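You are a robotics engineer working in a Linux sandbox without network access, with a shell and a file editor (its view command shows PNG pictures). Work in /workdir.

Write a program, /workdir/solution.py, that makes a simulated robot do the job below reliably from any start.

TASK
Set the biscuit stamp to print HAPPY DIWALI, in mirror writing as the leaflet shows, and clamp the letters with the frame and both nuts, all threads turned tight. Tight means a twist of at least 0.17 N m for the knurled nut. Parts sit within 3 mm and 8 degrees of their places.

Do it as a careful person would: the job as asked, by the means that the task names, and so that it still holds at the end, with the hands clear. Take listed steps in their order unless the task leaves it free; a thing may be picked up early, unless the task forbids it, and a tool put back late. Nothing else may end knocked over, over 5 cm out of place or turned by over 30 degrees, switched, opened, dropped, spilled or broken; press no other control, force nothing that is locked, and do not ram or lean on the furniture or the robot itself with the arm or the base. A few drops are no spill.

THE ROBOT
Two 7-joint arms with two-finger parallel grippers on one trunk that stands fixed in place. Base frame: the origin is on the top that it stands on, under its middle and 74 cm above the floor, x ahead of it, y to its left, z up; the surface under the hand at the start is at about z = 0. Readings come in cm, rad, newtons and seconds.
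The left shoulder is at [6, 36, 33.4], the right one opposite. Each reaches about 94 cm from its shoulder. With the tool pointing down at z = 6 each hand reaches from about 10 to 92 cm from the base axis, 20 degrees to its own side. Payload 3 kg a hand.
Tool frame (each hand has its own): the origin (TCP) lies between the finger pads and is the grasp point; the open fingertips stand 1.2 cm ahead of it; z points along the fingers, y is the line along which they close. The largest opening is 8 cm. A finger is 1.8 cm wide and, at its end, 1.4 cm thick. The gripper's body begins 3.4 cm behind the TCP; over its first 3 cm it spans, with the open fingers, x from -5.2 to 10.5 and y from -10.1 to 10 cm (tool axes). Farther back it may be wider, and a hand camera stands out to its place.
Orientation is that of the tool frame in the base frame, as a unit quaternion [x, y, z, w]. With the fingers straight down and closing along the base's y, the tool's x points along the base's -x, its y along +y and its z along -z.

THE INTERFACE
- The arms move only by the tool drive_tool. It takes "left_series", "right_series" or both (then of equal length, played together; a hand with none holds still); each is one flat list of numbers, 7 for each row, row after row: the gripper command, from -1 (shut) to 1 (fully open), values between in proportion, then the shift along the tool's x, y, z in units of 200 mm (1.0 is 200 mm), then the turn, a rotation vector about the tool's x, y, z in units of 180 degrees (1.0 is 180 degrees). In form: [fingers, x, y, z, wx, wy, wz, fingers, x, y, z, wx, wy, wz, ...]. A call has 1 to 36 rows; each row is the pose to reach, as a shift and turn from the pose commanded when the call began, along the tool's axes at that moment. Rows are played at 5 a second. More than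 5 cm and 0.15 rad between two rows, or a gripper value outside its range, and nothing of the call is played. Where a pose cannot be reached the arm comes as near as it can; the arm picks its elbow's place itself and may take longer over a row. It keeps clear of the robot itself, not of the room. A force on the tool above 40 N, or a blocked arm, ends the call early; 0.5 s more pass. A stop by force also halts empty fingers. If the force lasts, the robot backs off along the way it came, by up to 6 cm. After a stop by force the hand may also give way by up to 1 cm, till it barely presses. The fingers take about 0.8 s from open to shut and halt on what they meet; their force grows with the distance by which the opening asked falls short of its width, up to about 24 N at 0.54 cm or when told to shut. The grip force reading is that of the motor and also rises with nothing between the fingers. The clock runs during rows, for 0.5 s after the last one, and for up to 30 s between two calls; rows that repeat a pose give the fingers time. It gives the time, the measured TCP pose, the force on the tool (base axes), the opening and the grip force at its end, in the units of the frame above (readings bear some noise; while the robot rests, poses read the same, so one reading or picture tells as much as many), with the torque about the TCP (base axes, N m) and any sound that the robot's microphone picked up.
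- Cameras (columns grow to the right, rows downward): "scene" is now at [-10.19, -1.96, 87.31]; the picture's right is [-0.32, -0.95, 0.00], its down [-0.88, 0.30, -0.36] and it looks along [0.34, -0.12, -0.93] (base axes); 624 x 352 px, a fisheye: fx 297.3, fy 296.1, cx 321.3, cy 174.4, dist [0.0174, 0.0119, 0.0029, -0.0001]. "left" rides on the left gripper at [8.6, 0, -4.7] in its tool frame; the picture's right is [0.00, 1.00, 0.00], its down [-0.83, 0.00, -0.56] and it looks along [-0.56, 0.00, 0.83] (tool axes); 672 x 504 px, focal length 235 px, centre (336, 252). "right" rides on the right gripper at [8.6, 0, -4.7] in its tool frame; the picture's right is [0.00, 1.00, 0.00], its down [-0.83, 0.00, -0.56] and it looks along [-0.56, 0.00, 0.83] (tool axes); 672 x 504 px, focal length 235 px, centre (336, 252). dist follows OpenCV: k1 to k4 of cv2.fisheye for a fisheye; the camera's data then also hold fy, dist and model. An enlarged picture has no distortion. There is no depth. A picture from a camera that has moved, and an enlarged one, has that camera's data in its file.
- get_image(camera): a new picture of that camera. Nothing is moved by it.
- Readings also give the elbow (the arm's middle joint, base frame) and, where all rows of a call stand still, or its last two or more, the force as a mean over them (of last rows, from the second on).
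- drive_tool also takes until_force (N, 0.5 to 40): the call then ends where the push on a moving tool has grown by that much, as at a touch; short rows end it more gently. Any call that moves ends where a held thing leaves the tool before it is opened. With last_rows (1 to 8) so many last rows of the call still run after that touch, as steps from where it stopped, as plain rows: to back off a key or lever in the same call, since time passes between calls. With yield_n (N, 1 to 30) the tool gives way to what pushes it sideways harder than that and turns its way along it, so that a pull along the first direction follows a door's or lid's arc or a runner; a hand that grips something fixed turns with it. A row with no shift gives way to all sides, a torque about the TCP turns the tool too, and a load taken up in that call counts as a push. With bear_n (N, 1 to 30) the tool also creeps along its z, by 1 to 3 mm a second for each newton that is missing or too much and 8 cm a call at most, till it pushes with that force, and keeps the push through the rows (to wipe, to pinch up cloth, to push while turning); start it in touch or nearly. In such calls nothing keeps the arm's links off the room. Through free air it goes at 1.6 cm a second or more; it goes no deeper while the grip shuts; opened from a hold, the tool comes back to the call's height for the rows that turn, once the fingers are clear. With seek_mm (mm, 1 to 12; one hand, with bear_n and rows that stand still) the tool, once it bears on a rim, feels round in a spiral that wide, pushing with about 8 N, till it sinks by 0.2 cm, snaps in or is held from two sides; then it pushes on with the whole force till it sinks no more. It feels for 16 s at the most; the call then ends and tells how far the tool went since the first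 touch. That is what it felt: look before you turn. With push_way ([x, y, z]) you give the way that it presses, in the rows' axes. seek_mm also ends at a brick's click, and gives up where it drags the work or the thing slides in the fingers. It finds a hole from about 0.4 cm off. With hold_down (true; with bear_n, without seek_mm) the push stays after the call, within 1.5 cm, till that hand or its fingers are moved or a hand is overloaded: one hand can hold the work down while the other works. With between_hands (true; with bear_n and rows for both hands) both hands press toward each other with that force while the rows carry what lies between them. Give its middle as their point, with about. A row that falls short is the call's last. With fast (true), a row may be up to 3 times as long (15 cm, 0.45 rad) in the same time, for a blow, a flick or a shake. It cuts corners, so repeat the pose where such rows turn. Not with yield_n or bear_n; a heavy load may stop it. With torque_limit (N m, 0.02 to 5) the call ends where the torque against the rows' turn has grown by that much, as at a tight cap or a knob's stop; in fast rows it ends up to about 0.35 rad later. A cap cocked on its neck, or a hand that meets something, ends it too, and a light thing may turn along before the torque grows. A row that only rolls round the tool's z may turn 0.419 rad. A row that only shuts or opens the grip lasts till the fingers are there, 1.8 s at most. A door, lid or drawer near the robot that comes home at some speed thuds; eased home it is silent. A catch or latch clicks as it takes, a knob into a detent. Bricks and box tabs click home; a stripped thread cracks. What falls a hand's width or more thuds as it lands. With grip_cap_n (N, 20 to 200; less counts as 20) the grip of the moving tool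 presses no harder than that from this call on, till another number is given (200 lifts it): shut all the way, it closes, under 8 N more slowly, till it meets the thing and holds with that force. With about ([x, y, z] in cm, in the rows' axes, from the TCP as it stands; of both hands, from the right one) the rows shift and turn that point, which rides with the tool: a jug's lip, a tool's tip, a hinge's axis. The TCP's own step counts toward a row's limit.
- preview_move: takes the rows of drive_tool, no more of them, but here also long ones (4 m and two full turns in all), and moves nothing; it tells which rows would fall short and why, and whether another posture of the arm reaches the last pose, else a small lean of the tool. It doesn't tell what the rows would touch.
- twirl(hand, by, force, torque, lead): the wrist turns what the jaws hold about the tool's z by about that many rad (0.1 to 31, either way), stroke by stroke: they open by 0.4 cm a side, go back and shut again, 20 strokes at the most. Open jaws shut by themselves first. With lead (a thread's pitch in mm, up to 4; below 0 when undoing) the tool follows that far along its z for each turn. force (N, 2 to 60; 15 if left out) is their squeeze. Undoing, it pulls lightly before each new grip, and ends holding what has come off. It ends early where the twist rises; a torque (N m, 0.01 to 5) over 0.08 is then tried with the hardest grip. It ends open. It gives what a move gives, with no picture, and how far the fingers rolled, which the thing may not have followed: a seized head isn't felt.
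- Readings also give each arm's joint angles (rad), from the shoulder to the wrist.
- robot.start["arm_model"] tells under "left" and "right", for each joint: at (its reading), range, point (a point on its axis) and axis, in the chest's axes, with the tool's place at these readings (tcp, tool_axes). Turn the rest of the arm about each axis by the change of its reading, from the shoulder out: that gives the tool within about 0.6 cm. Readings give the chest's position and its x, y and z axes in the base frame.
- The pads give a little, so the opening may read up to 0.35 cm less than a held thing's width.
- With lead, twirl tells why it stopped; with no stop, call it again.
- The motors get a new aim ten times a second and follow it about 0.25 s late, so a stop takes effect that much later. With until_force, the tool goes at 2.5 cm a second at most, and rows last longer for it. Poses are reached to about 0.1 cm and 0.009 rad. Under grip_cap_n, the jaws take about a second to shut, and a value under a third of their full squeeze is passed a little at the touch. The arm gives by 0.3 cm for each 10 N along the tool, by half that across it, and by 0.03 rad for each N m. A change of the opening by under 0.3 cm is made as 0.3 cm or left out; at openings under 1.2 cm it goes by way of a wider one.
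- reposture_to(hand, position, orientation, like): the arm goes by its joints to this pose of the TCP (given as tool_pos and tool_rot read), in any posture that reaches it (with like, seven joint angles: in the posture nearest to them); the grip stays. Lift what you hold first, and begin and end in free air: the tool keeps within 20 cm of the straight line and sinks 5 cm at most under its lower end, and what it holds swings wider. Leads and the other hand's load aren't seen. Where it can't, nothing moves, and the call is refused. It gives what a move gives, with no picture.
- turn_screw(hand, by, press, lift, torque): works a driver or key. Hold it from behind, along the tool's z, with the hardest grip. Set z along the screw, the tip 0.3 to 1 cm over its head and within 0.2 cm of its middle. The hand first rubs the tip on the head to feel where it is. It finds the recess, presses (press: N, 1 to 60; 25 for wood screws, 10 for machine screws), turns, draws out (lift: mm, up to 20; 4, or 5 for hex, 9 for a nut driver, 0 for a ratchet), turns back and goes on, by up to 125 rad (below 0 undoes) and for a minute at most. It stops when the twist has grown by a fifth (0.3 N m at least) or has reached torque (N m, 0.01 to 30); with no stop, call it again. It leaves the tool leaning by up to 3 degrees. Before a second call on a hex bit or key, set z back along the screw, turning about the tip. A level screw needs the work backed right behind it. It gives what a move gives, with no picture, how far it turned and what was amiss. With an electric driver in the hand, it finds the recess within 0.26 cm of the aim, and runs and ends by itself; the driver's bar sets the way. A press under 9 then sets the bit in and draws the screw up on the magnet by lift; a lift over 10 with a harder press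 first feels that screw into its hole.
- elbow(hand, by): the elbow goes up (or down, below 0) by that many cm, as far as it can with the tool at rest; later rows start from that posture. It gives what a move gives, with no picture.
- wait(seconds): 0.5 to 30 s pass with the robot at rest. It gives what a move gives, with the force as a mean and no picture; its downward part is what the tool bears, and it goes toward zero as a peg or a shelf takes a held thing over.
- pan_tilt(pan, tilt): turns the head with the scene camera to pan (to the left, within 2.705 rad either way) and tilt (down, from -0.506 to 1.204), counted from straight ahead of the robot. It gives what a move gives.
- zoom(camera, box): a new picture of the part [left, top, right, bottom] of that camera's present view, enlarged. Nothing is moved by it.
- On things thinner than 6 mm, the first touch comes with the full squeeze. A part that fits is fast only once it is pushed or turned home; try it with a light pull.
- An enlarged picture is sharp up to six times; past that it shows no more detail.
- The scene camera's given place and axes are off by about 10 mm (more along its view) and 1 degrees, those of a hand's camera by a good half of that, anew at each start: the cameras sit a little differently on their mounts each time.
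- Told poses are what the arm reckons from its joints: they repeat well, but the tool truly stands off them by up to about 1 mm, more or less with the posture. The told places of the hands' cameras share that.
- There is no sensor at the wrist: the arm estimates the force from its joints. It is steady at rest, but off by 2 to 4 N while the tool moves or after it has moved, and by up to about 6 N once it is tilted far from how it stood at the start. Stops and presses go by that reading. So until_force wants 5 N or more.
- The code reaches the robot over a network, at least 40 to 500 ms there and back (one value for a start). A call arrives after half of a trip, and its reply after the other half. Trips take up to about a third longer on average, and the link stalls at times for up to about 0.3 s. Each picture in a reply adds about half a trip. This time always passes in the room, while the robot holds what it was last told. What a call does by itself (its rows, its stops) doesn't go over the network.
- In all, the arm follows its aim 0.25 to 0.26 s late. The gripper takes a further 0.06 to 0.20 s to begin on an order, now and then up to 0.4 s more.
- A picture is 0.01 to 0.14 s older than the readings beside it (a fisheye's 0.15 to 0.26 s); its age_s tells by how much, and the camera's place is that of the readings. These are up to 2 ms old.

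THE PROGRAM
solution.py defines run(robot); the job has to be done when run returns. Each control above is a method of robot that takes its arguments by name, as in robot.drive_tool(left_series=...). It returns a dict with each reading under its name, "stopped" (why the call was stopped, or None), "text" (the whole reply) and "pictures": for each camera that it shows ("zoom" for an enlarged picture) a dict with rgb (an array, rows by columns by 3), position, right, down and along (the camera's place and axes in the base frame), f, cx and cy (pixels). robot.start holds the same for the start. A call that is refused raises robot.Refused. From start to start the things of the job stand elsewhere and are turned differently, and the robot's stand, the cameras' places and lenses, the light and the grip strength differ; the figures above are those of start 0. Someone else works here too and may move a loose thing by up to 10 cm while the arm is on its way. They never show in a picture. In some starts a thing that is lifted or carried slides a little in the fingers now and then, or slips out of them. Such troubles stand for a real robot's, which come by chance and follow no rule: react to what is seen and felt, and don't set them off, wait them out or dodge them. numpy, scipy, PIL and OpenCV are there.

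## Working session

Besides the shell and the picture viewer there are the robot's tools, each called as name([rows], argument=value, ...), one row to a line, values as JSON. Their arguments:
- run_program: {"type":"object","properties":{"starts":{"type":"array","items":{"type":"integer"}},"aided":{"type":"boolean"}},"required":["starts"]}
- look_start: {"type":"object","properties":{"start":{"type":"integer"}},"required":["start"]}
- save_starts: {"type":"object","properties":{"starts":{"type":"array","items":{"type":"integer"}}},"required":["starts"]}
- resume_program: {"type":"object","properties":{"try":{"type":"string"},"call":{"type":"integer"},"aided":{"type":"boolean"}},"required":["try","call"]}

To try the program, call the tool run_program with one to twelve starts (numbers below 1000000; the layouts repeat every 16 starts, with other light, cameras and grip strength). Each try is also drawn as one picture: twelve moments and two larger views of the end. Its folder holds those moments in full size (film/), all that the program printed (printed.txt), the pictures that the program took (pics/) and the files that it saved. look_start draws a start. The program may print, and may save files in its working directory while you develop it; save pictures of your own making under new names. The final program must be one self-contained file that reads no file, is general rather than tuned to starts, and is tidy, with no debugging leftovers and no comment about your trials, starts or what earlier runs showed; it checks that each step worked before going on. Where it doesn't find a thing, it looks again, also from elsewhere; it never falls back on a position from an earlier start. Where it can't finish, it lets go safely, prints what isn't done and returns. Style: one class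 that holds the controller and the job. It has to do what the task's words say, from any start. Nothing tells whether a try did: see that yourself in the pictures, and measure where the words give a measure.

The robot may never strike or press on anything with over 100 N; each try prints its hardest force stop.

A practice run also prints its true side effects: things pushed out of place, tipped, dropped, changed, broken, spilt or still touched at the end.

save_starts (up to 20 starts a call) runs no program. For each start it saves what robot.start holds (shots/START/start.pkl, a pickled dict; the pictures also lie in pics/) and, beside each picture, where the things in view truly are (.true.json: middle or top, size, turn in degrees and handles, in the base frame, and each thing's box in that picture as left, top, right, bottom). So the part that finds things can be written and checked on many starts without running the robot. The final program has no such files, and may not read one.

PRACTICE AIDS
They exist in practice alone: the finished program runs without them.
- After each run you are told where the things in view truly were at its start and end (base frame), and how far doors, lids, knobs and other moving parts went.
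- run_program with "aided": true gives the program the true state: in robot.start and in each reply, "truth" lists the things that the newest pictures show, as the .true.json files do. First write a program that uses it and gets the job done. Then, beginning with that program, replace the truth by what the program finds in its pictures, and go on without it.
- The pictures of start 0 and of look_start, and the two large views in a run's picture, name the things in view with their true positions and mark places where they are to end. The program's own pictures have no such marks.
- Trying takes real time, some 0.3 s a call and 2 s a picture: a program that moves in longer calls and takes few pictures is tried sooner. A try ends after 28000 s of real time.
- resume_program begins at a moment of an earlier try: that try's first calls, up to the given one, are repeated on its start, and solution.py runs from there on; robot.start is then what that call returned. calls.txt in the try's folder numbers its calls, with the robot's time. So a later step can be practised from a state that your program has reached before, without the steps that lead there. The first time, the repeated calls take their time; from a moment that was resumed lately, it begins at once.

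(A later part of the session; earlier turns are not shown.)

```bash
cd /workdir; for d in runs/035_*; do echo == $d; grep stroke $d/log.txt | tail -5 | cut -c1-200; done
```

```text
== runs/035_start16
[407 658s] stroke -0.00/-0.01 0.02/-0.03 -0.00/0.01 -0.00/0.01 0.01/0.02 after 0.01 [38.2, -1.8]-92 [38.0, -9.0]29 [38.4, 5.4]-158
[419 675s] stroke -0.02/-0.01 0.00/0.16 0.06/0.11 0.01/0.10 0.20/0.26 after 0.15 [38.2, -1.7]-92 [38.0, -8.9]29 [38.4, 5.5]163
[427 685s] stroke 0.38/0.32 after 0.19 [38.3, -1.7]-92 [38.0, -8.9]28 [38.5, 5.5]155
[479 853s] stroke 0.02/-0.00 0.06/0.03 0.20/0.22 0.28/0.20 0.32/0.12 after 0.15 [38.4, -1.7]-93 [37.9, -8.9]38 [38.8, 5.5]154
== runs/035_start17
[390 631s] stroke 0.05/0.06 0.18/0.32 0.33/0.32 after 0.10 [36.1, -6.2]-93 [36.4, 1.0]16 [35.7, -13.4]-68
[438 793s] stroke 0.31/0.21 after 0.06 [36.2, -6.1]-94 [36.7, 1.1]14 [35.6, -13.2]-59
== runs/035_start19
[419 647s] stroke -0.00/0.15 0.04/0.08 0.07/0.13 0.27/0.36 0.33/0.33 after 0.09 [36.8, -4.9]-92 [36.6, -12.1]-127 [37.0, 2.3]32
[468 806s] stroke 0.25/0.19 0.37/0.45 after 0.12 [37.0, -4.9]-93 [36.6, -12.0]-124 [37.4, 2.3]31
== runs/035_start20
[443 820s] stroke 0.01/0.06 0.05/0.10 0.12/0.04 0.23/0.37 0.39/0.36 after 0.11 [35.7, 6.6]-85 [35.1, 13.8]159 [36.3, -0.6]44
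[493 995s] stroke 0.07/0.02 0.18/0.26 0.34/0.24 after 0.15 [35.8, 6.7]-86 [35.3, 13.9]159 [36.3, -0.5]52
== runs/035_start21
[400 694s] stroke -0.01/0.17 0.12/0.09 0.09/0.12 0.26/0.22 0.22/0.10 after 0.11 [38.4, -0.7]-87 [38.8, -7.9]-22 [38.1, 6.5]135
[411 710s] stroke 0.21/0.32 0.15/0.04 0.05/0.03 0.28/0.22 after 0.05 [38.5, -0.8]-88 [38.8, -8.0]-22 [38.2, 6.4]134
[463 887s] stroke 0.00/0.04 0.18/0.10 0.22/0.09 0.22/0.14 0.20/0.12 after 0.11 [38.6, -0.8]-89 [38.8, -8.0]-9 [38.5, 6.4]133
[475 905s] stroke 0.14/0.13 0.10/0.05 0.25/0.28 0.27/0.09 0.21/-0.03 after 0.18 [38.6, -0.8]-89 [38.7, -8.0]-10 [38.4, 6.4]133
[487 925s] stroke 0.06/0.22 0.04/0.10 0.18/0.18 0.23/0.14 0.20/0.21 after 0.11 [38.6, -0.7]-89 [38.7, -7.9]-10 [38.4, 6.5]133
== runs/035_start22
[399 678s] stroke 0.08/0.17 0.20/0.28 0.40/0.38 after 0.17 [36.8, 5.0]-91 [36.7, -2.2]55 [37.0, 12.2]-44
[447 841s] stroke 0.32/0.17 after 0.19 [37.0, 5.1]-93 [36.6, -2.1]62 [37.3, 12.3]-45
== runs/035_start23
[439 740s] stroke 0.02/0.11 0.02/0.04 -0.00/-0.03 -0.01/0.10 0.00/0.00 after 0.01 [33.6, 5.9]-81 [34.7, -1.2]-54 [32.5, 13.0]93
[451 758s] stroke 0.01/0.20 0.01/0.04 0.02/0.06 0.10/0.15 0.16/0.00 after 0.13 [33.6, 5.9]-82 [34.6, -1.2]-54 [32.6, 13.0]60
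[462 775s] stroke 0.11/0.20 0.06/-0.05 0.16/0.25 0.35/0.29 after -0.00 [33.6, 5.9]-82 [34.6, -1.2]-55 [32.6, 13.0]48
[515 952s] stroke 0.26/0.23 0.14/0.22 -0.02/-0.00 0.35/0.33 after 0.04 [33.7, 6.1]-83 [34.6, -1.1]-44 [32.8, 13.2]48
== runs/035_start24
[427 701s] stroke 0.01/0.02 0.13/0.07 0.27/0.21 0.39/0.28 after 0.24 [38.6, -2.9]-97 [39.5, 4.3]93 [37.7, -10.0]14
[475 867s] stroke 0.28/0.19 after 0.10 [38.7, -2.8]-99 [39.8, 4.3]92 [37.6, -10.0]24
== runs/035_start28
[455 840s] stroke 0.21/0.22 0.17/0.01 0.08/-0.04 0.18/0.29 0.23/0.21 after 0.12 [37.8, -2.2]-92 [37.6, -9.4]-171 [38.0, 5.0]129
[467 859s] stroke 0.21/0.22 0.14/0.11 0.09/0.01 0.20/0.15 0.25/0.21 after 0.13 [37.8, -2.3]-92 [37.6, -9.5]-170 [38.0, 4.9]129
[519 1037s] stroke 0.06/0.15 0.15/0.09 0.21/0.23 0.17/-0.02 0.00/-0.01 after 0.00 [37.9, -2.2]-92 [37.6, -9.4]-157 [38.2, 5.0]128
[531 1057s] stroke 0.01/0.06 0.13/0.28 0.14/0.13 0.18/-0.02 0.08/-0.01 after 0.06 [37.9, -2.2]-92 [37.6, -9.4]-157 [38.2, 5.0]128
[543 1076s] stroke -0.01/-0.04 0.11/0.18 0.22/0.13 0.14/0.08 0.01/-0.06 after 0.01 [37.9, -2.2]-92 [37.6, -9.4]-158 [38.2, 5.0]128
== runs/035_start29
[526 838s] stroke 0.01/-0.03 0.00/0.09 0.08/0.18 0.30/0.36 after 0.12 [31.7, 0.3]-91 [31.9, 7.5]-140 [31.6, -6.9]170
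[578 999s] stroke 0.19/0.16 0.08/-0.05 0.06/0.09 0.19/0.27 0.36/0.28 after 0.13 [31.9, 0.3]-92 [32.2, 7.5]-142 [31.5, -6.9]-180
== runs/035_start30
[449 730s] stroke 0.02/-0.05 0.20/0.21 0.25/0.44 0.27/0.25 0.24/0.07 after 0.09 [31.6, -4.8]-91 [31.8, 2.4]164 [31.5, -12.0]82
[460 744s] stroke 0.20/0.14 0.16/0.12 0.16/0.16 0.30/0.39 after 0.13 [31.6, -4.9]-91 [31.8, 2.3]163 [31.5, -12.1]81
[510 912s] stroke 0.26/0.15 0.34/0.23 after 0.11 [31.7, -4.7]-92 [31.9, 2.4]163 [31.5, -11.9]88
== runs/035_start31
[430 724s] stroke 0.14/0.11 0.30/0.29 after 0.14 [37.4, 6.7]-93 [37.7, 13.9]81 [37.0, -0.5]59
[479 898s] stroke 0.35/0.31 after 0.13 [37.4, 6.9]-94 [37.9, 14.1]80 [36.9, -0.3]65
```

```bash
cd /workdir; cat dev/src/a_geometry.py dev/src/b_robot.py dev/src/c_parts.py
```

```text
"""Sets a biscuit stamp to print HAPPY DIWALI and clamps it with its frame and two nuts.

Lengths are in cm, angles in rad. A pose is a 4 x 4 matrix. A part is a convex prism,
given by its lower and its upper ring of corners.
"""
from functools import partial
from heapq import heappop, heappush, merge
from itertools import product
from types import SimpleNamespace as Record

import cv2
import numpy as np
from scipy.spatial.transform import Rotation

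DEG = np.pi / 180
HANDS = ("left", "right")


def note(*what):
    pass


# ---------------------------------------------------------------- geometry

def pose(at=(0, 0, 0), turn=(0, 0, 0)):
    out = np.eye(4)
    out[:3, :3] = cv2.Rodrigues(np.asarray(turn, float))[0]
    out[:3, 3] = at
    return out


def level(x, y, z=0.0, yaw=0.0):
    return pose((x, y, z), (0, 0, yaw))


def inverse(place):
    out = np.eye(4)
    out[:3, :3] = place[:3, :3].T
    out[:3, 3] = -place[:3, :3].T @ place[:3, 3]
    return out


def carry(place, points):
    return np.asarray(points, float) @ place[:3, :3].T + place[:3, 3]


def raised(place, height):
    return pose((0, 0, height)) @ place


def yaw_of(place):
    return np.arctan2(place[1, 0], place[0, 0])


def tilt_of(place):
    return np.arccos(np.clip(place[2, 2], -1, 1))


def turn_between(one, other):
    return Rotation.from_matrix(one[:3, :3].T @ other[:3, :3]).as_rotvec()


def apart(one, other):
    """Distance and angle between two poses."""
    return np.linalg.norm(one[:3, 3] - other[:3, 3]), np.linalg.norm(turn_between(one, other))


def alike(one, other, distance, angle):
    return (np.linalg.norm(one[:3, 3] - other[:3, 3]) < distance
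            and np.linalg.norm(turn_between(one, other)) < angle)


def fingers_down(yaw, pitch=0.0):
    """A tool that points down with its camera toward yaw; a positive pitch lifts the camera."""
    return level(0, 0, 0, yaw) @ pose(turn=(np.pi, 0, 0)) @ pose(turn=(0, pitch, 0))


def prism(outline, low, high):
    return np.stack([np.c_[outline, np.full(len(outline), z)] for z in (low, high)])


def slab(half_x, half_y, low, high, x=0.0, y=0.0):
    corners = np.array([(-1, -1), (1, -1), (1, 1), (-1, 1)]) * (half_x, half_y) + (x, y)
    return prism(corners, low, high)


def disc(radius, low, high, x=0.0, y=0.0, sides=24):
    angles = np.arange(sides) * 2 * np.pi / sides
    return prism(np.c_[x + radius * np.cos(angles), y + radius * np.sin(angles)], low, high)


def skin(part, step):
    """Points spread over the faces of a four-sided part."""
    corners = part[:, [[0, 1], [3, 2]]]
    sides = corners[1, 0, 0], corners[0, 1, 0], corners[0, 0, 1]
    ticks = [np.linspace(0, 1, int(np.linalg.norm(side - part[0, 0]) / step) + 2) for side in sides]
    grid = np.array([p for p in product(*ticks) if min(p) == 0 or max(p) == 1])
    return np.einsum("ni,nj,nk,ijkl->nl", *np.stack([1 - grid.T, grid.T], 2), corners)


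def boxes(place, parts, rounding=0.0):
    """Obstacles, one row each: middle, axes, half sizes, the radius of the edges, and whether
    it is round about its z."""
    low = np.array([part.min((0, 1)) for part in parts])
    high = np.array([part.max((0, 1)) for part in parts])
    return np.c_[carry(place, (low + high) / 2), np.tile(place[:3, :3].ravel(), (len(parts), 1)),
                 np.maximum((high - low) / 2 - rounding, 0), np.full(len(parts), rounding),
                 [len(part[0]) > 4 for part in parts]]


def ball_boxes(balls):
    return np.c_[balls[:, :3], np.tile(np.eye(3).ravel(), (len(balls), 1)),
                 np.zeros((len(balls), 3)), balls[:, 3], np.zeros(len(balls))]


def gap(balls, obstacles, enough=3.0):
    """Room between each set of balls (..., n, xyzr) and the obstacles, up to enough."""
    flat = balls.reshape(-1, 4)
    room = np.full(len(flat), float(enough))
    axes = obstacles[:, 3:12].reshape(-1, 3, 3)
    extent = np.einsum("nij,nj->ni", abs(axes), obstacles[:, 12:15]) + obstacles[:, 15:16] + enough
    low, high = flat[:, :3] - flat[:, 3:], flat[:, :3] + flat[:, 3:]
    near = ((obstacles[:, :3] + extent > low.min(0)) & (obstacles[:, :3] - extent < high.max(0)))
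    for k in np.flatnonzero(near.all(1)):
        offset = abs((flat[:, :3] - obstacles[k, :3]) @ axes[k])
        if obstacles[k, 16]:
            offset[:, :2] = np.hypot(offset[:, :1], offset[:, 1:2]) * (1, 0)
        beyond = offset - obstacles[k, 12:15]
        outside = np.maximum(beyond, 0)
        distance = np.sqrt(np.einsum("ij,ij->i", outside, outside))
        inside = distance == 0
        distance[inside] = beyond[inside].max(1)
        room = np.minimum(room, distance - obstacles[k, 15] - flat[:, 3])
    return room.reshape(balls.shape[:-1]).min(-1)


def with_radius(points, radius):
    return np.c_[points, np.full(len(points), radius)]


def carry_balls(place, balls):
    return np.c_[carry(place, balls[:, :3]), balls[:, 3]]



def cheapest(plans):
    return min(filter(None, plans), key=lambda plan: plan.cost, default=None)


def among(item, items):
    return any(item is other for other in items)

# ---------------------------------------------------------------- the robot's build

UPPER_ARM = np.array([8.25, 0, 31.6])
FOREARM = np.array([-8.25, 0, 38.4])
WRIST = np.array([-8.8, 0, 20.7])
FINGERTIP = 1.2
FINGER_HALF_WIDTH = 0.9
HAND_CAMERA = pose((8.6, 0, -4.7), (0, -34.1 * DEG, 0)) @ level(0, 0, 0, 90 * DEG)
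HAND_PICTURE = np.array([672, 504])
HAND_FOCUS = 235

# Balls (x, y, z, radius) that cover the links: shoulder, upper arm, both halves of the
# forearm, wrist and flange.
LINK_BALLS = [np.array(balls, float) for balls in (
    [(0, -7, 0, 6.5), (0, 7, 0, 6.5), (0, 0, 0, 6.5), (0, -2.5, -7, 6.3), (0, 0, -14, 6)],
    [(0, 0, 8, 6.5), (0, 0, 14, 6), (0, 0, 20, 6), (3, 1.5, 26, 6.3), (8.25, -5.3, 31.6, 6.3),
     (8.25, 5.3, 31.6, 6.3), (8.25, 0, 31.6, 6.3)],
    [(-5, -1.5, 5.5, 6.3), (-8.25, 0, 11, 6), (-8.25, 0, 16, 5.8)],
    [(0, 3.5, -19, 4.5), (0, 7, -14, 3.5), (0, 8.5, -9.5, 3.5), (0, 8.5, -5, 4), (0, 8, 0, 5.2),
     (0, 4, 0, 5.2)],
    [(0, 0, 0, 5.5), (-4.4, 0, 0, 5), (-8.8, 0, -3.5, 5), (-8.8, 0, 2, 4.8)],
    [(0, 0, -13, 4.7), (0, -6, -12.5, 3), (0, 6, -12.5, 3)])]
ARM_POST = [disc(7, -7, 19)]
ARM_FOOT = [slab(8, 9.5, -2, 3, x=-7.5), slab(6, 6.5, 0, 12, x=-8)]
MAST = [slab(2.2, 2.2, 0, 45, x=-1), slab(9, 5, 40, 95, x=-7), slab(8.5, 3, 9.3, 11.7, x=-1.5)]
MAST_FOOT = [slab(5, 5, -5, 10)]
CAMERA_MOUNT = prism(np.array([(2, -2.4), (10.2, -2.4), (10.2, 2.4), (2, 2.4)]), -7.5, -3.6)
CAMERA_MOUNT[1, 1:3, ::2] = 9.7, -5.5
HAND_BODY = [slab(2.2, 10.1, -5.5, -3.6), slab(3.2, 10.2, -10, -5.5), CAMERA_MOUNT,
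             slab(0.95, 3, -8.5, -4.85, x=-3.95)]

# The robot lets no hand come nearer than this to the posts of its arms.
KEEP_OUT = [disc(9.72, 3.0, 16, 6.56, side * 35.38) for side in (1, -1)]


def finger_parts(opening):
    parts = []
    for side in (1, -1):
        shank = slab(1.0, 0.7, -3.6, -0.9, y=side * (opening / 2 + 1.0))
        shank[0, :, 1] += side * 1.0
        parts += [slab(FINGER_HALF_WIDTH, 0.7, -0.9, FINGERTIP, y=side * (opening / 2 + 0.7)),
                  shank]
    return parts


BODY_BALLS = with_radius(np.vstack([skin(part, 1.8) for part in HAND_BODY]), 0.4)
FINGER_BALLS = with_radius(np.vstack([skin(part, step) for part, step in
                                      zip(finger_parts(0)[:2], (0.4, 1.1))]), 0.0)


def hand_balls(opening):
    finger = FINGER_BALLS + (0, opening / 2, 0, 0)
    return np.vstack([finger, finger * (1, -1, 1, 1), BODY_BALLS])


def rough_hand_balls(opening):
    y = opening / 2
    return np.array([(0, k * 3.5, -6.8, 3.7) for k in range(-2, 3)] + [
        (5.5, 0, -5.5, 2.8), (8.4, 0, -5.5, 3.0), (-3.5, 0, -6.5, 2.5), (0, y + 0.7, 0.1, 1.4),
        (0, -y - 0.7, 0.1, 1.4), (0, y + 1.5, -2.3, 1.3), (0, -y - 1.5, -2.3, 1.3)])


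def spin(axis, angles):
    """Rotation matrices about y (axis 1) or z (axis 2)."""
    i, j = (axis + 1) % 3, (axis + 2) % 3
    out = np.zeros(np.shape(angles) + (3, 3))
    out[..., axis, axis] = 1
    out[..., i, i] = out[..., j, j] = np.cos(angles)
    out[..., j, i] = np.sin(angles)
    out[..., i, j] = -out[..., j, i]
    return out


def link_frames(arm, joints):
    """Axes and origin of each link in LINK_BALLS, for rows of joint angles."""
    q = (np.atleast_2d(joints) * arm.signs).T
    turret = spin(2, q[0])
    upper = turret @ spin(1, q[1]) @ spin(2, q[2])
    fore = upper @ spin(1, q[3])
    roll = fore @ spin(2, q[4])
    bend = roll @ spin(1, q[5])
    shoulder = np.tile(arm.shoulder, (q.shape[1], 1))
    elbow = shoulder + upper @ UPPER_ARM
    wrist = elbow + fore @ FOREARM
    return [(turret, shoulder), (upper, shoulder), (fore, elbow), (roll, wrist), (bend, wrist),
            (bend @ spin(2, q[6]), wrist + bend @ WRIST)]


def riding(frame, balls):
    axes, origin = frame
    points = balls[:, :3] @ axes.transpose(0, 2, 1) + origin[:, None]
    return np.concatenate([points, np.broadcast_to(balls[:, 3:], points.shape[:2] + (1,))], 2)


def arm_balls(arm, frames, links=range(6)):
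    return np.concatenate([riding(frames[k], LINK_BALLS[k] * (1, arm.signs[0], 1, 1))
                           for k in links], 1)


def solve_arm(arm, tool):
    """Joint angles that put the tool there, for a sweep of the last joint."""
    q7 = np.arange(*arm.limits[6], 0.04) * arm.signs[6]
    bend = tool[:3, :3] @ spin(2, -q7)
    span = np.einsum("nji,nj->ni", bend, tool[:3, 3] - bend @ WRIST - arm.shoulder)
    upper, fore = np.linalg.norm(UPPER_ARM), np.linalg.norm(FOREARM)
    straight = np.arctan2(UPPER_ARM[0], UPPER_ARM[2]) - np.arctan2(FOREARM[0], FOREARM[2])
    with np.errstate(invalid="ignore"):
        q4 = straight + np.arccos(((span ** 2).sum(1) - upper ** 2 - fore ** 2) / (2 * upper * fore))
        along = (spin(1, -q4) @ UPPER_ARM + FOREARM)
        swing = np.arccos(along[:, 2] / np.hypot(span[:, 0], span[:, 2]))
    found = []
    for side in (1, -1):
        q6 = np.arctan2(-span[:, 0], span[:, 2]) + side * swing
        seen = np.einsum("nij,nj->ni", spin(1, q6), span) * np.sign(along[:, :1])
        q5 = np.arctan2(-seen[:, 1], seen[:, 0])
        m = bend @ spin(1, -q6) @ spin(2, -q5) @ spin(1, -q4)
        for s in (1, -1):
            found.append(np.c_[np.arctan2(s * m[:, 1, 2], s * m[:, 0, 2]),
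                               s * np.arccos(np.clip(m[:, 2, 2], -1, 1)),
                               np.arctan2(s * m[:, 2, 1], -s * m[:, 2, 0]), q4, q5, q6, q7])
    joints = np.vstack(found) * arm.signs
    joints = joints[np.isfinite(joints).all(1)]
    joints = (joints - arm.limits[:, 0]) % (2 * np.pi) + arm.limits[:, 0]
    return joints[limit_room(arm, joints) > 0.03]


def limit_room(arm, joints):
    return np.minimum(joints - arm.limits[:, 0], arm.limits[:, 1] - joints).min(-1)


def tool_of(arm, joints):
    axes, origin = link_frames(arm, joints)[-1]
    out = pose(origin[0])
    out[:3, :3] = axes[0]
    return out


def awkwardness(arm, joints):
    """Low for a posture with the elbow up and every joint well inside its range."""
    tight = np.maximum(0.35 - limit_room(arm, joints), 0)
    bent_back = np.maximum(0.1 - joints[..., 5], 0)
    return 0.25 * (joints[..., 2] ** 2 + joints[..., 4] ** 2) + 25 * tight ** 2 + 5 * bent_back



# ---------------------------------------------------------------- the things of the job

BLOCK_TOP = 2.4
POCKET_FLOOR = 1.8
STUD_TIP = 3.7
STUD_SPACING = 14.4
NUT_START = 3.4
NUT_HOME = 2.8
THREAD = 0.1
TILE_TOP = 2.4
TRAY_FLOOR = 0.4

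# Where each part belongs in the block's frame, in the leaflet's order. A part's origin is the
# middle of its underside. A nut's stroke runs between the yaws that keep the fingers off the tiles.
TILE_SEATS = [Record(kind="tile", letter=letter,
                     place=level(((len(word) - 1) / 2 - k) * 1.76, row, POCKET_FLOOR))
              for word, row in (("HAPPY", 2.2), ("DIWALI", -2.2)) for k, letter in enumerate(word)]
FRAME_SEAT = Record(kind="frame", letter=None, place=level(0, 0, BLOCK_TOP))
NUT_SEATS = [Record(kind="nut", letter=None, place=level(side * STUD_SPACING / 2, 0, NUT_START),
                    outward=np.arctan2(0, side), stroke=np.array(yaws) * DEG)
             for side, yaws in ((1, (42, -18)), (-1, (198, 138)))]

# How far above its seat a part begins to be guided, and the shifts to try when it catches there,
# along and across the finger pads.
ENTRY = {"tile": BLOCK_TOP - POCKET_FLOOR, "frame": 1.5, "nut": STUD_TIP - NUT_START}
SEARCH_OFFSETS = [[(0, 0), (0.09, 0), (-0.09, 0)],
                  [(0, 0.08), (0, -0.08), (0.18, 0), (-0.18, 0)],
                  [(0.1, 0.1), (-0.1, 0.1), (-0.1, -0.1), (0.1, -0.1), (0.28, 0), (-0.28, 0)]]

# How far the hand may lean to take a part; the steep leans only serve to move it out of a tight spot.
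PITCHES = (0, 10, -10, 20, 30, 40)
STEEP_PITCHES = (-20, -30, -34, -38, 46, 49, 52, 55, 57)

# Openings: how much the fingers open to let go, and how wide they stand on and off a nut.
RELEASE = 0.7
NUT_HELD = 2.15
NUT_CLEAR = 3.05

# Twists on a nut in N m, and the share of one that the block's friction on the table takes up.
TIGHT = 0.19
AMPLE = 0.36
TABLE_DRAG = 0.08

# The mirrored letters, as the middle lines of their strokes.
STROKES = {
    "A": [[(-.49, -.6), (0, .6), (.49, -.6)], [(-.33, -.21), (.33, -.21)]],
    "D": [[(.4, -.6), (.4, .6), (-.08, .6), (-.45, .3), (-.45, -.3), (-.08, -.6), (.4, -.6)]],
    "E": [[(-.42, .6), (.39, .6), (.39, -.6), (-.42, -.6)], [(.39, 0), (-.3, 0)]],
    "H": [[(-.41, -.6), (-.41, .6)], [(.41, -.6), (.41, .6)], [(-.41, 0), (.41, 0)]],
    "I": [[(0, -.6), (0, .6)]],
    "L": [[(.39, .6), (.39, -.6), (-.42, -.6)]],
    "P": [[(.4, -.6), (.4, .6), (-.14, .6), (-.43, .42), (-.43, .1), (-.14, -.08), (.4, -.08)]],
    "T": [[(-.48, .6), (.48, .6)], [(0, .6), (0, -.6)]],
    "W": [[(-.54, .6), (-.29, -.6), (0, .25), (.29, -.6), (.54, .6)]],
    "Y": [[(-.47, .6), (0, 0), (.47, .6)], [(0, 0), (0, -.6)]]}


def stroke(start, end):
    heading = np.arctan2(end[1] - start[1], end[0] - start[0])
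    angles = heading + np.pi * np.r_[1.5:2.6:1 / 3, 0.5:1.6:1 / 3]
    ring = 0.105 * np.c_[np.cos(angles), np.sin(angles)]
    return prism(ring + np.repeat([end, start], 4, 0), 2.13, 2.43)


def outline_model(parts, colour, step, facing=False):
    """Points along the edges of the parts; the colour channel is higher inside than outside."""
    points, along = [], []
    for low, high in parts:
        for a, b in zip(np.r_[low, high, low],
                        np.r_[np.roll(low, 1, 0), np.roll(high, 1, 0), high]):
            length = np.linalg.norm(b - a)
            count = max(round(length / step), int(length > 0.05))
            points += [a + (b - a) * (k + 0.5) / count for k in range(count)]
            along += [(b - a) / max(length, 0.05)] * count
    return Record(parts=parts, colour=colour, facing=facing, points=np.array(points),
                  along=np.array(along))


def tray_walls(half_x):
    return ([slab(half_x, 0.2, 0, 1.4, y=side * 11.3) for side in (1, -1)]
            + [slab(0.2, 11.5, 0, 1.4, x=side * (half_x - 0.2)) for side in (1, -1)]
            + [slab(half_x, 11.5, -1, TRAY_FLOOR)])


SOLIDS = {
    "tile": [slab(0.75, 1.2, 0.05, 0.58), slab(0.75, 0.95, 0.58, 2.1), slab(0.55, 0.72, 2.1, TILE_TOP)],
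    "nut": [disc(1.25, 0, 1.05)],
    "frame": [slab(6.2, 1.14, 0, 0.4), slab(1.55, 0.44, 0.4, 1.4)] + [
        part for side in (1, -1) for part in (slab(6.2, 0.47, 0, 0.4, y=side * 3.73),
                                              slab(0.425, 4.2, 0, 0.4, x=side * 5.775),
                                              slab(1.3, 1.5, 0, 0.4, x=side * 7.3))]}
OUTSIDES = {
    "tile": with_radius(np.vstack([skin(part, 1.0) for part in SOLIDS["tile"][:2]]), 0.0),
    "nut": with_radius(disc(1.25, 0, 1.05, sides=10).reshape(-1, 3), 0.0),
    "frame": with_radius(np.vstack([skin(part, 2.0)[::2] for part in SOLIDS["frame"]]), 0.0)}
TABLE = slab(150, 150, -50, 0)
BLOCK_SOLIDS = [slab(8.8, 4.6, 0, BLOCK_TOP)] + [
    slab(0.3, 0.3, BLOCK_TOP, STUD_TIP, x=seat.place[0, 3]) for seat in NUT_SEATS]
RAILS = [slab(0.45, 4.7, 0, 1.6, x=side * 3.05, y=5.65) for side in (1, -1)]
TRAYS = [Record(half=(half_x, 11.5), solids=tray_walls(half_x) + extras,
                outline=outline_model([slab(half_x - 0.1, 11.4, 1.3, 1.4)], "red", 0.4))
         for half_x, extras in ((9.25, []), (10.75, RAILS))]
LEAF = slab(21, 0.3, 0, 28.2)
LEAVES = [pose((0, side * 9.65, 0), (side * 20 * DEG, 0, 0)) for side in (1, -1)]
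LEAFLET_PARTS = [carry(leaf, LEAF) for leaf in LEAVES]

RAIL_OUTLINE = outline_model(RAILS, "any", 0.4)
LEAFLET_OUTLINE = outline_model([carry(LEAVES[1], slab(21, 0.02, 0, 28.2))], "red", 1.0)
BLOCK_OUTLINE = outline_model(BLOCK_SOLIDS[:1], "yellow", 0.25)
ROUGH_BLOCK_OUTLINE = outline_model(BLOCK_SOLIDS[:1], "wood", 0.5)
POCKET_OUTLINE = outline_model([slab(0.805, 1.24, BLOCK_TOP, BLOCK_TOP, *seat.place[:2, 3])
                                for seat in TILE_SEATS], "dark", 0.4, facing=True)
OUTLINES = {"tile": [outline_model(SOLIDS["tile"][:2], "any", 0.15)],
            "nut": [outline_model([disc(1.235, 0, 1.05)], "brass", 0.3),
                    outline_model([disc(0.3, 1.05, 1.05, sides=12)], "dark", 0.3)],
            "frame": [outline_model(SOLIDS["frame"], "teal", 0.3)]}
HELD_NUT = [outline_model([disc(1.233, 1.02, 1.02, sides=48)], "brass", 0.15),
            outline_model([disc(0.33, 1.02, 1.02)], "any", 0.08), OUTLINES["nut"][0]]
LETTERS = {letter: outline_model([stroke(a, b) for line in lines for a, b in zip(line, line[1:])],
                                 "red", 0.12) for letter, lines in STROKES.items()}

# The turns in which a part can come to rest, each with the degrees of yaw that look different.
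RESTS = {"tile": [((0, 0, 0), 180), ((0, 90 * DEG, 0), 360), ((99 * DEG, 0, 0), 360),
                  ((np.pi, 0, 0), 180)],
         "nut": [((0, 0, 0), 10), ((90 * DEG, 0, 0), 360)]}


def outlines_of(thing):
    return OUTLINES[thing.kind] + ([LETTERS[thing.letter]] if thing.letter else [])


def corners_of(kind, place):
    return carry(place, np.vstack([part.reshape(-1, 3) for part in SOLIDS[kind]]))


def lowest(kind, place):
    return corners_of(kind, place)[:, 2].min()


def middle_of(thing):
    corners = corners_of(thing.kind, thing.place)
    return (corners.min(0) + corners.max(0)) / 2


def name_of(thing):
    return f"{thing.letter or ''} {thing.kind}".strip()


def pinch(yaw, pitch, height):
    """A tool over the origin with the lowest edge of its fingertips at that height."""
    lift = FINGER_HALF_WIDTH * abs(np.sin(pitch)) + 0.5 * np.cos(pitch)
    return raised(fingers_down(yaw, pitch), height + lift) @ pose((0, 0, 0.5 - FINGERTIP))


def grips_on(thing, square):
    """Ways to take a part, best first: square to it, as its seat needs, or any that will move it."""
    tile, upright = thing.kind == "tile", tilt_of(thing.place) < 30 * DEG
    if upright:
        stand = thing.place
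        step, heights = {"tile": (180 if square else 10, (0.85, 1.15, 1.5) + (1.75,) * (not square)),
                         "nut": (10, (0.2, 0.58)), "frame": (180 if square else 90, (0.6,))}[thing.kind]
        ways = [(yaw + 90 * (thing.kind == "frame"), pitch, shift, abs(pitch) / 20 + (tile and yaw % 90 > 0))
                for yaw, pitch, shift in product(range(0, 360, step), PITCHES + STEEP_PITCHES * (not square),
                                                 (-0.25, 0.25) if square and tile else (0,))]
        ways += [(yaw, pitch, -np.sign(pitch) * (0.45 if tile else 0.2), cost + 0.7)
                 for yaw, pitch, _, cost in ways if pitch in STEEP_PITCHES]
    elif square:
        return
    else:
        # A fallen part is best taken aslant from its top end, so that it can be stood up.
        heading = thing.place[:2, 2 if abs(thing.place[2, 2]) < 0.8 else 0]
        stand = level(*middle_of(thing)[:2], lowest(thing.kind, thing.place),
                      np.arctan2(heading[1], heading[0]))
        heights = 0.2, 0.6, 0.95
        ways = [(180, 45, -0.5 * tile, 0), (180, 38, -0.5 * tile, 0.5)] + [
            (yaw, pitch, 0, 8 + abs(pitch) / 20)
            for yaw, pitch in product(range(0, 360, 15), PITCHES + STEEP_PITCHES)]
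    corners = corners_of(thing.kind, inverse(stand) @ thing.place)
    for cost, yaw, pitch, shift, height, play in sorted(
            (cost + 1.5 * (height - heights[0] + 1 - play), *way, height, play)
            for (*way, cost), height, play in product(ways, heights, (1.0, 0.55))):
        heading = level(0, 0, 0, yaw * DEG)
        tool = heading @ level(shift, 0) @ pinch(0, pitch * DEG, height)
        width = 2 * abs(corners[corners[:, 2] > height] @ tool[:3, 1]).max()
        place = thing.place @ heading if upright and thing.kind == "nut" else thing.place
        tool = stand @ tool
        above = raised(tool @ pose((0, 0, -3)), 0.4) if pitch > 45 else raised(tool, 2.5)
        yield Record(thing=thing, tool=tool, held=inverse(tool) @ place, width=width, cost=cost,
                     opening=width + play, stops=[above @ pose((0, 0, -3.5)), above, tool])


def seatings(seat):
    """The poses, in the block's frame, in which a part may go to its seat."""
    turns = [0, np.pi] if seat.letter in (None, "H", "I") else [0]
    start = seat.stroke.mean() if seat.kind == "nut" else 0
    return [seat.place @ level(0, 0, 0, start + turn) for turn in turns]
```

```bash
cd /workdir; cat dev/src/g_job.py
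```

```text
    # ------------------------------------------------------------ taking and putting down

    def plan_seating(self, arm, seat, held, width, obstacles):
        plans = []
        for place in seatings(seat):
            goal = self.block @ place @ inverse(held)
            way = [goal, raised(goal, 1.5)]
            stops = [raised(goal, 6.5), goal]
            if seat.kind == "nut":
                stops.append(self.turned(goal, seat, -np.ptp(seat.stroke) / 2))
                way.append(stops[-1])
            if self.room_for_hand(way, width + RELEASE, obstacles).min() > 0.03:
                plan = self.posture(arm, stops, obstacles)
                if plan:
                    plan.place = place
                    plan.cost += 12 * max(0.24 - self.room_for_hand(way, width, obstacles).min(), 0)
                    plans.append(plan)
        return cheapest(plans)

    def plan_pick(self, things, seat):
        """The best way to take one of these things; with a seat, to take it straight there. A grip
        is at hand when a hand already hovers over it and has seen the thing from there."""
        best, onward = None, {}
        around = {id(thing): self.obstacles([thing]) for thing in things}
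        for grip in merge(*(grips_on(thing, bool(seat)) for thing in things), key=lambda grip: grip.cost):
            if best and grip.cost > best.cost - 0.2:
                break
            grip.at_hand = [arm for arm in self.arms
                            if grip.thing.close and alike(arm.aim, grip.stops[0], 3, 0.3)]
            cost, obstacles = grip.cost - len(grip.at_hand), around[id(grip.thing)]
            if (best and cost > best.cost - 1.2
                    or self.room_for_hand([grip.tool], grip.opening, obstacles)[0] < 0.1):
                continue
            lift = grip.stops[1][:3, 3] - grip.tool[:3, 3]
            room = self.room_for_hand([pose(share * lift) @ grip.tool for share in (0.25, 0.6, 1)]
                                      + grip.stops[:1], grip.opening, obstacles).min()
            cost += 4 * max(0.6 - room, 0)
            if room < 0.1 or best and cost > best.cost - 1.2:
                continue
            for arm in grip.at_hand or self.arms:
                plan = self.posture(arm, grip.stops, obstacles)
                if plan and seat:
                    key = (arm.name, id(grip.thing), *grip.held.round(2).ravel())
                    if key not in onward:
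                        onward[key] = self.plan_seating(arm, seat, grip.held, grip.width, obstacles)
                    if not onward[key]:
                        continue
                    plan.cost += onward[key].cost
                if plan:
                    plan.cost, plan.grip, plan.direct = plan.cost + cost, grip, bool(seat)
                    best = cheapest([best, plan])
        return best

    def take(self, plan):
        arm, grip = plan.arm, plan.grip
        self.move(arm, grip.stops[1] if apart(arm.aim, grip.stops[0])[0] < 0.6 else grip.stops[0],
                  grip.opening, rest=0)
        if self.feel(arm, grip.stops[1]) or self.feel(arm, self.true_up(arm, grip.tool), 0.35):
            note("touch", self, arm, grip.tool)
            if apart(self.tool(arm), grip.tool)[0] > 0.3:
                raise RuntimeError(f"the fingers met something at the {name_of(grip.thing)}")
        self.set_fingers(arm, 0.0)
        note("grip", self, arm, grip)
        if not grip.width - (0.25 if plan.direct else 1.0) < self.width(arm) < grip.width + 0.25:
            self.set_fingers(arm, grip.opening)
            raise RuntimeError(f"the fingers didn't close well on the {name_of(grip.thing)}")
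        miss = (inverse(grip.tool) @ self.tool(arm))[:3, 3] * (1, 0, 1)
        arm.load = Record(kind=grip.thing.kind, letter=grip.thing.letter, held=pose(-miss) @ grip.held)
        self.things = [thing for thing in self.things if thing is not grip.thing]
        rows = self.line(arm, grip.stops[1], None, 0.8)
        if self.drive(arm, rows + [(0.0, grip.stops[1] @ pose((0, 0, -k))) for k in (1.2, 2.4, 3.5)]):
            raise RuntimeError(f"the {name_of(grip.thing)} is caught on something")

    def release(self, arm, opening):
        arm.load = None
        self.set_fingers(arm, opening)
        self.move(arm, raised(arm.aim, 2.0), step=0.7, rest=0)
        self.move(arm, raised(arm.aim, 3.5))

    def resting_tool(self, load):
        """The tool, over the origin, that sets the load on the table as upright as can be."""
        tools = [fingers_down(0, pitch * DEG) for pitch in range(-36, 58, 2)]
        tools = [raised(tool, -lowest(load.kind, tool @ load.held)) for tool in tools]
        lifts = np.maximum(0.15 - self.room_for_hand(tools, 4, boxes(np.eye(4), [TABLE])), 0)
        centre = corners_of(load.kind, np.eye(4)).mean(0) * (0, 0, 0.7)
        unrest = [carry(tool @ load.held, centre)[2] + 0.6 * tilt_of(tool @ load.held) for tool in tools]
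        best = np.argmin(unrest + 3 * lifts)
        return raised(tools[best], lifts[best])

    def plan_put_down(self, arm):
        """A way to a free spot of the table. A part that will lie there needs room to be stood up."""
        load, resting, plans = arm.load, self.resting_tool(arm.load), []
        obstacles, low, tall = self.obstacles(), self.low_obstacles(), self.tall_obstacles()
        spots = np.array([(x, y, 6, 0) for x, y in product(range(14, 62, 2), range(-40, 41, 2))])
        free = (np.minimum(gap(spots[:, None] - (0, 0, 5, 0), low, 10),
                           10 if load.kind == "frame" else 5.5)
                + 0.5 * np.minimum(gap(spots[:, None] + (0, 0, 6, 0), tall, 12), 11)
                - 0.02 * np.linalg.norm(spots[:, :2] - arm.aim[:2, 3], axis=1)
                - 0.04 * np.linalg.norm(spots[:, :2] - (28, 0), axis=1))
        for x, y in spots[np.argsort(-free)[:200:5], :2]:
            for yaw in range(0, 360, 30):
                goal = level(x, y, 0, yaw * DEG) @ resting
                place = goal @ load.held
                plan = (gap(carry_balls(place, OUTSIDES[load.kind]), low) > 0.8
                        and self.room_for_hand([goal], 4, obstacles)[0] > 0.1
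                        and self.posture(arm, [raised(goal, 6), goal], obstacles))
                if plan and tilt_of(place) > 35 * DEG:
                    stops = next(grips_on(Record(kind=load.kind, place=place), False)).stops
                    plan.cost += 4 * (self.room_for_hand(stops, 4, low).min() < 1.2 or not any(
                        self.posture(either, stops, obstacles) for either in self.arms))
                plans.append(plan)
            if any(plan and plan.cost < 3 for plan in plans):
                break
        return cheapest(plans)

    def put_down(self, arm):
        load, plan = arm.load, self.plan_put_down(arm)
        if not plan:
            raise RuntimeError(f"no room to put the {name_of(load)} down")
        self.travel(plan)
        goal = plan.stops[1]
        self.move(arm, raised(goal, 2.0), rest=0)
        self.feel(arm, raised(goal, -0.5), 0.2, 6)
        thing = Record(kind=load.kind, letter=load.letter, place=self.tool(arm) @ load.held,
                       close=False, quality=0)
        self.release(arm, self.width(arm) + 1.6)
        self.things.append(thing)
        self.look_around(arm, middle_of(thing), 8)

    def drag_out(self, thing):
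        """Slides a part that is hemmed in toward free room, with the shut fingers on its top."""
        obstacles, middle = self.obstacles([thing]), middle_of(thing)
        top = corners_of(thing.kind, thing.place)[:, 2].max()
        balls = carry_balls(raised(thing.place, 0.3), OUTSIDES[thing.kind])
        rim = balls[balls[:, 2] > middle[2]]
        ways = [np.array([np.cos(angle), np.sin(angle), 0, 0]) for angle in np.arange(16) * np.pi / 8]
        way = max(ways, key=lambda way: sum(gap(rim * (1, 1, 0, 1) + (0, 0, top - 0.15, 0) + way * far,
                                                obstacles, far) / far for far in (0.7, 1.5, 3.5)))[:3]
        plans = []
        for arm, yaw in product(self.arms, range(0, 360, 30)):
            touch = level(*middle[:2] + 0.6 * way[:2]) @ pinch(yaw * DEG, 0, top)
            stops = [raised(touch, 5), touch, pose(3.8 * way) @ touch]
            room = self.room_for_hand(stops, 0, obstacles).min()
            plans.append(self.posture(arm, stops, obstacles) if room > 0 else None)
            if plans[-1]:
                plans[-1].cost -= 4 * min(room, 0.5)
        plan = cheapest(plans)
        if not plan:
            raise RuntimeError(f"the {name_of(thing)} is out of reach")
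        arm = plan.arm
        self.travel(plan)
        if not thing.close:
            self.move(arm, plan.stops[0], 5.0)
            return self.look_around(arm, middle, 8)
        self.move(arm, raised(plan.stops[1], 1.2), 0.0, rest=4)
        if self.feel(arm, raised(plan.stops[1], -0.5), 0.15, 6):
            self.move(arm, raised(arm.aim, -0.15))
            self.feel(arm, pose(3.8 * way) @ arm.aim, 0.3, 15)
        self.release(arm, 0.0)
        self.move(arm, arm.aim, 5.0)
        self.look_around(arm, middle + 2 * way, 8)

    def candidates(self, seat):
        """Loose things that suit the seat, or else tiles whose letter can't be read as they lie."""
        def suiting(letter):
            return [thing for thing in self.things if (thing.kind, thing.letter) == (seat.kind, letter)]

        def known():
            return suiting(seat.letter) or suiting(None)

        if not known():
            self.survey()
        if not known():
            self.search(seat.kind, known)
        if not known():
            raise RuntimeError(f"no {name_of(seat)} is to be found")
        return known()

    def fetch(self, seat):
        """Gets a part for the seat into a hand, moving it first if need be; gives the arm."""
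        self.empty_hands()
        for _ in range(16):
            things = self.candidates(seat)
            plan = (things[0].letter == seat.letter and self.plan_pick(things, seat)
                    or self.plan_pick(things, None))
            note("plan", self, plan)
            if not plan:
                self.drag_out(max(things, key=lambda thing: thing.close))
            elif not plan.grip.at_hand:
                self.travel(plan)
                self.move(plan.arm, plan.stops[0], max(plan.grip.opening, 3.0))
                self.look_around(plan.arm, middle_of(plan.grip.thing), 10 if seat.kind == "frame" else 8)
            else:
                self.take(plan)
                if plan.direct:
                    return plan.arm
                self.put_down(plan.arm)
        raise RuntimeError(f"the {name_of(seat)} can't be got hold of")

    # ------------------------------------------------------------ the job

    def turned(self, tool, seat, angle):
        stud = level(*carry(self.block, seat.place[:3, 3]))
        return stud @ level(0, 0, 0, angle) @ inverse(stud) @ tool

    def insert(self, arm, seat):
        """Lowers the load into its seat, feeling for the way in; tells whether it went home."""
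        load, entry = arm.load, ENTRY[seat.kind]
        plan = self.plan_seating(arm, seat, load.held, self.width(arm), self.obstacles())
        if not plan:
            return False
        self.travel(plan)
        for offsets in SEARCH_OFFSETS:
            self.move(arm, raised(self.block @ plan.place @ inverse(load.held), 4.9 - seat.place[2, 3]),
                      rest=2)
            self.measure_load(arm)
            self.locate_block(arm, carry(self.block, seat.place[:3, 3] * (0.6, 0.4, 1)))
            goal = self.block @ plan.place @ inverse(load.held)
            if self.room_for_hand([goal], self.width(arm) + RELEASE, self.obstacles())[0] < -0.15:
                return False
            axes = np.c_[np.cross(goal[:3, 1], (0, 0, 1)), goal[:3, 1]] * (1.5 if seat is FRAME_SEAT else 1)
            for offset in offsets:
                shifted = pose(axes @ offset) @ goal
                over = max(self.tool(arm)[2, 3] - goal[2, 3], entry + 0.3)
                self.move(arm, raised(shifted, over))
                if over < entry + 0.6 or not self.feel(arm, raised(shifted, entry + 0.3), 0.3, 6):
                    self.move(arm, self.true_up(arm, raised(shifted, entry + 0.3)))
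                    self.feel(arm, raised(arm.aim, -entry - 0.6), 0.12, 6, 0.45)
                height = self.tool(arm)[2, 3] - goal[2, 3]
                note("insert", self, arm, offset, height, shifted)
                if height < min(entry / 2, 0.3):
                    return True
                self.move(arm, raised(arm.aim, 0.3), rest=0)
        return False

    def fill(self, seat):
        """Brings the right part to a seat and checks that it is there."""
        arm = self.fetch(seat)
        self.lost_at, self.inspected = None, False
        if not self.insert(arm, seat):
            raise RuntimeError(f"the {name_of(seat)} didn't go into its place")
        if seat.kind == "nut":
            self.move(arm, self.turned(arm.aim, seat, -np.ptp(seat.stroke) / 2))
        self.seated.append(seat)
        self.release(arm, self.width(arm) + RELEASE)
        if not self.in_place(self.locate_block(arm, carry(self.block, seat.place[:3, 3])), seat):
            raise RuntimeError(f"the {name_of(seat)} doesn't show in its place")

    def inspect(self):
        """Looks at the stamp from above. A part that shows from no side counts as missing."""
        middle, missing = carry(self.block, (0, 0, BLOCK_TOP)), self.seated
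        for yaws in ((150, 180, 210), (60, 90, 120), (240, 270, 300)):
            arm = missing and self.vantage(self.arms, middle, yaws, 17)
            if arm:
                view = self.locate_block(arm, middle)
                missing = [seat for seat in missing if not self.in_place(view, seat)]
        if missing is self.seated and missing:
            raise RuntimeError("the stamp can't be looked at")
        self.seated = [seat for seat in self.seated if not among(seat, missing)]
        self.inspected = True

    def nut_tool(self, seat, yaw, pitch=0.0):
        return self.block @ level(*seat.place[:2, 3]) @ pinch(yaw, pitch, NUT_HOME + 0.27)

    def plan_tightening(self, seat, far):
        """Postures for the hand that turns a nut and for the one that steadies the other nut."""
        obstacles, plans = self.obstacles(), []
        cage = self.nut_tool(far, far.outward, -20 * DEG)
        sweep = [self.nut_tool(seat, yaw) for yaw in np.linspace(*seat.stroke, 3)]
        for arm, order in product(self.arms, (1, -1)):
            jobs = [(arm, [raised(sweep[1], 6), sweep[1]] + sweep), (self.other(arm), [raised(cage, 6), cage])]
            first, second = jobs[::order]
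            first = self.posture(*first, obstacles)
            second = first and self.posture(*second, obstacles, self.body_balls(first.arm, first.joints))
            if second:
                turn, hold = [first, second][::order]
                plans.append(Record(turn=turn, hold=hold, cost=turn.cost + hold.cost))
        return cheapest(plans)

    def nut_height(self, arm, seat):
        """How far a nut is still from home, as the hand's camera sees it."""
        view = self.locate_block(arm, carry(self.block, seat.place[:3, 3] * (0.8, 1, 1)))
        offset = self.seen_offset(view, seat)
        if offset is None or offset > 0.25:
            raise RuntimeError("the nut doesn't show on its stud")
        return offset + NUT_START - NUT_HOME

    def straddle(self, arm, seat, yaw, pitch):
        """Lowers the open fingers around a nut on its stud."""
        self.move(arm, arm.aim, NUT_CLEAR + 0.2)
        self.nut_height(arm, seat)
        goal = self.nut_tool(seat, yaw, pitch)
        self.move(arm, raised(goal, 2.2))
        if self.feel(arm, self.true_up(arm, goal), 0.25) and apart(self.tool(arm), goal)[0] > 0.2:
            raise RuntimeError("the fingers met something at the nut")

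    def run_down(self, arm, seat, at_yaw):
        """Spins a nut down in strokes with a light grip, until it is all but home."""
        sweep = [at_yaw(yaw) for yaw in np.linspace(*seat.stroke, 4)]
        stroke = ([(NUT_CLEAR, tool) for tool in sweep[::-1] + sweep[:1]]
                  + [(NUT_HELD, tool) for tool in sweep + sweep[-1:]])
        before = np.inf
        while True:
            height = self.nut_height(arm, seat)
            count = int(height / THREAD * 2 * np.pi / np.ptp(seat.stroke))
            if count < 5:
                return
            if height > before - 0.03:
                raise RuntimeError("the nut doesn't go down its thread")
            self.move(arm, sweep[-1], NUT_HELD)
            for done in range(0, count, 3):
                if self.drive(arm, stroke * min(count - done, 3)) or self.width(arm) < NUT_HELD + 0.08:
                    raise RuntimeError("the turning hand has lost the nut")
            self.set_fingers(arm, NUT_CLEAR)
            self.move(arm, at_yaw(seat.stroke.mean()))
            before = height

    def twist(self, holder, seat):
        """The twist on a nut in N m, from what the hand that steadies the block has to bear."""
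        lever = (self.tool(holder)[:3, 3] - carry(self.block, seat.place[:3, 3])) / 100
        return -(np.cross(lever, self.read(holder, "force")) + self.read(holder, "torque"))[2]

    def twist_home(self, arm, seat, at_yaw):
        """Turns a nut with the hardest grip until the twist is ample, or has been tight in three
        strokes. The fingers stay square to the block, so that the nut can't roll out of them."""
        holder, firm = self.other(arm), 0
        sweep = [at_yaw(seat.outward + yaw) for yaw in np.linspace(0.4, -0.3, 6)]
        for _ in range(16):
            self.move(arm, sweep[0], NUT_CLEAR)
            self.set_fingers(holder, NUT_CLEAR + 0.2)
            self.readings = self.robot.wait(seconds=1)
            idle, peak = self.twist(holder, seat), 0
            self.set_fingers(holder, NUT_CLEAR - 0.2)
            self.set_fingers(arm, 0.0)
            if self.width(arm) < NUT_HELD:
                raise RuntimeError("the turning hand has lost the nut")
            for tool in sweep[1:]:
                if peak < AMPLE:
                    self.move(arm, tool, rest=3)
                    peak = max(peak, self.twist(holder, seat) - idle + TABLE_DRAG)
                    note("twist", self, arm, self.twist(holder, seat) - idle)
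            self.set_fingers(arm, NUT_CLEAR)
            note("stroke", self, arm, self.twist(holder, seat) - idle)
            firm += peak > TIGHT
            if peak >= AMPLE or firm == 3:
                return
        raise RuntimeError("the nut doesn't come tight")

    def tighten(self, seat):
        """Turns a nut tight, while the other hand keeps the block from turning along."""
        far = NUT_SEATS[seat is NUT_SEATS[0]]
        plan = self.plan_tightening(seat, far)
        if not plan:
            raise RuntimeError("the hands can't both get at the nuts")
        arm, holder = plan.turn.arm, plan.hold.arm
        self.travel(plan.hold)
        self.straddle(holder, far, far.outward, -20 * DEG)
        self.set_fingers(holder, NUT_CLEAR - 0.2)
        self.swing(arm, plan.turn.joints[0])
        self.straddle(arm, seat, seat.stroke.mean(), 0.0)
        centred = arm.aim

        def at_yaw(yaw):
            return centred @ level(0, 0, 0, seat.stroke.mean() - yaw)

        self.set_fingers(arm, NUT_HELD)
        self.set_fingers(arm, NUT_CLEAR)
        self.run_down(arm, seat, at_yaw)
        self.twist_home(arm, seat, at_yaw)
        self.move(arm, centred, NUT_CLEAR + 0.2)
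        self.release(arm, arm.opening)
        if self.nut_height(arm, seat) > 0.12:
            raise RuntimeError("the nut has jammed above the frame")
        self.tight.append(seat)
        self.inspected = False
        self.park(arm)
        self.release(holder, NUT_CLEAR + 0.2)

    def prepare(self):
        self.robot.pan_tilt(pan=0.0, tilt=1.0)
        view = self.survey()
        block_seen = self.block
        for arm in self.arms:
            self.calibrate(arm)
        self.calibrate_head(view, block_seen)
        self.things = []
        self.survey()
        self.calibrated = True

    def clear_hands(self):
        """Lifts both hands off the work and takes them out of the way."""
        for arm in self.arms:
            if arm.aim[2, 3] < 9:
                if not arm.load and self.width(arm) > 0.3:
                    self.set_fingers(arm, max(arm.opening, min(self.width(arm) + RELEASE, 8)))
                self.move(arm, raised(arm.aim, 9.5 - arm.aim[2, 3]), step=1.0)
        for arm in sorted(self.arms, key=lambda arm: -arm.aim[2, 3]):
            self.park(arm)

    def empty_hands(self):
        for arm in self.arms:
            if arm.load:
                self.put_down(arm)

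    def steps_left(self):
        """What is still to do, in the leaflet's order, as (description, action)."""
        def placing(seats):
            return [(f"placing the {name_of(seat)}", partial(self.fill, seat))
                    for seat in seats if not among(seat, self.seated)]

        check = [] if self.inspected else [("checking the stamp", self.inspect)]
        tightening = [("tightening a nut", partial(self.tighten, seat))
                      for seat in NUT_SEATS[::-1] if not among(seat, self.tight)]
        return ([] if self.calibrated else [("finding the parts", self.prepare)]) + (
            placing(TILE_SEATS) + (check + placing([FRAME_SEAT])) * len(placing([FRAME_SEAT]))
            + placing(NUT_SEATS) + (tightening or check))

    def recover(self):
        self.clear_hands()
        if self.calibrated:
            self.survey()
            self.empty_hands()
            if not self.inspected:
                self.inspect()

    def attempt(self, name, action):
        note("step", self, name)
        self.last_plan = None
        try:
            action()
            return True
        except (RuntimeError, self.robot.Refused) as trouble:
            print(f"While {name}: {trouble}.")
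            self.failed_plans += filter(None, [self.last_plan])
            return False

    def work(self):
        self.attempt("raising the hands", self.rise)
        setbacks = 0
        while self.steps_left() and setbacks < 6:
            if setbacks:
                self.attempt("sorting things out", self.recover)
            done = all(self.attempt(*step) for step in self.steps_left()[:1])
            setbacks = 0 if done else setbacks + 1
        for step in (self.clear_hands, self.empty_hands, self.clear_hands):
            any(self.attempt("taking the hands away", step) for _ in range(3))
        left = [name for name, _ in self.steps_left()]
        print("Not done: " + ", ".join(left) + "." if left else "The stamp is set and clamped.")


def run(robot):
    Stamper(robot).work()
```

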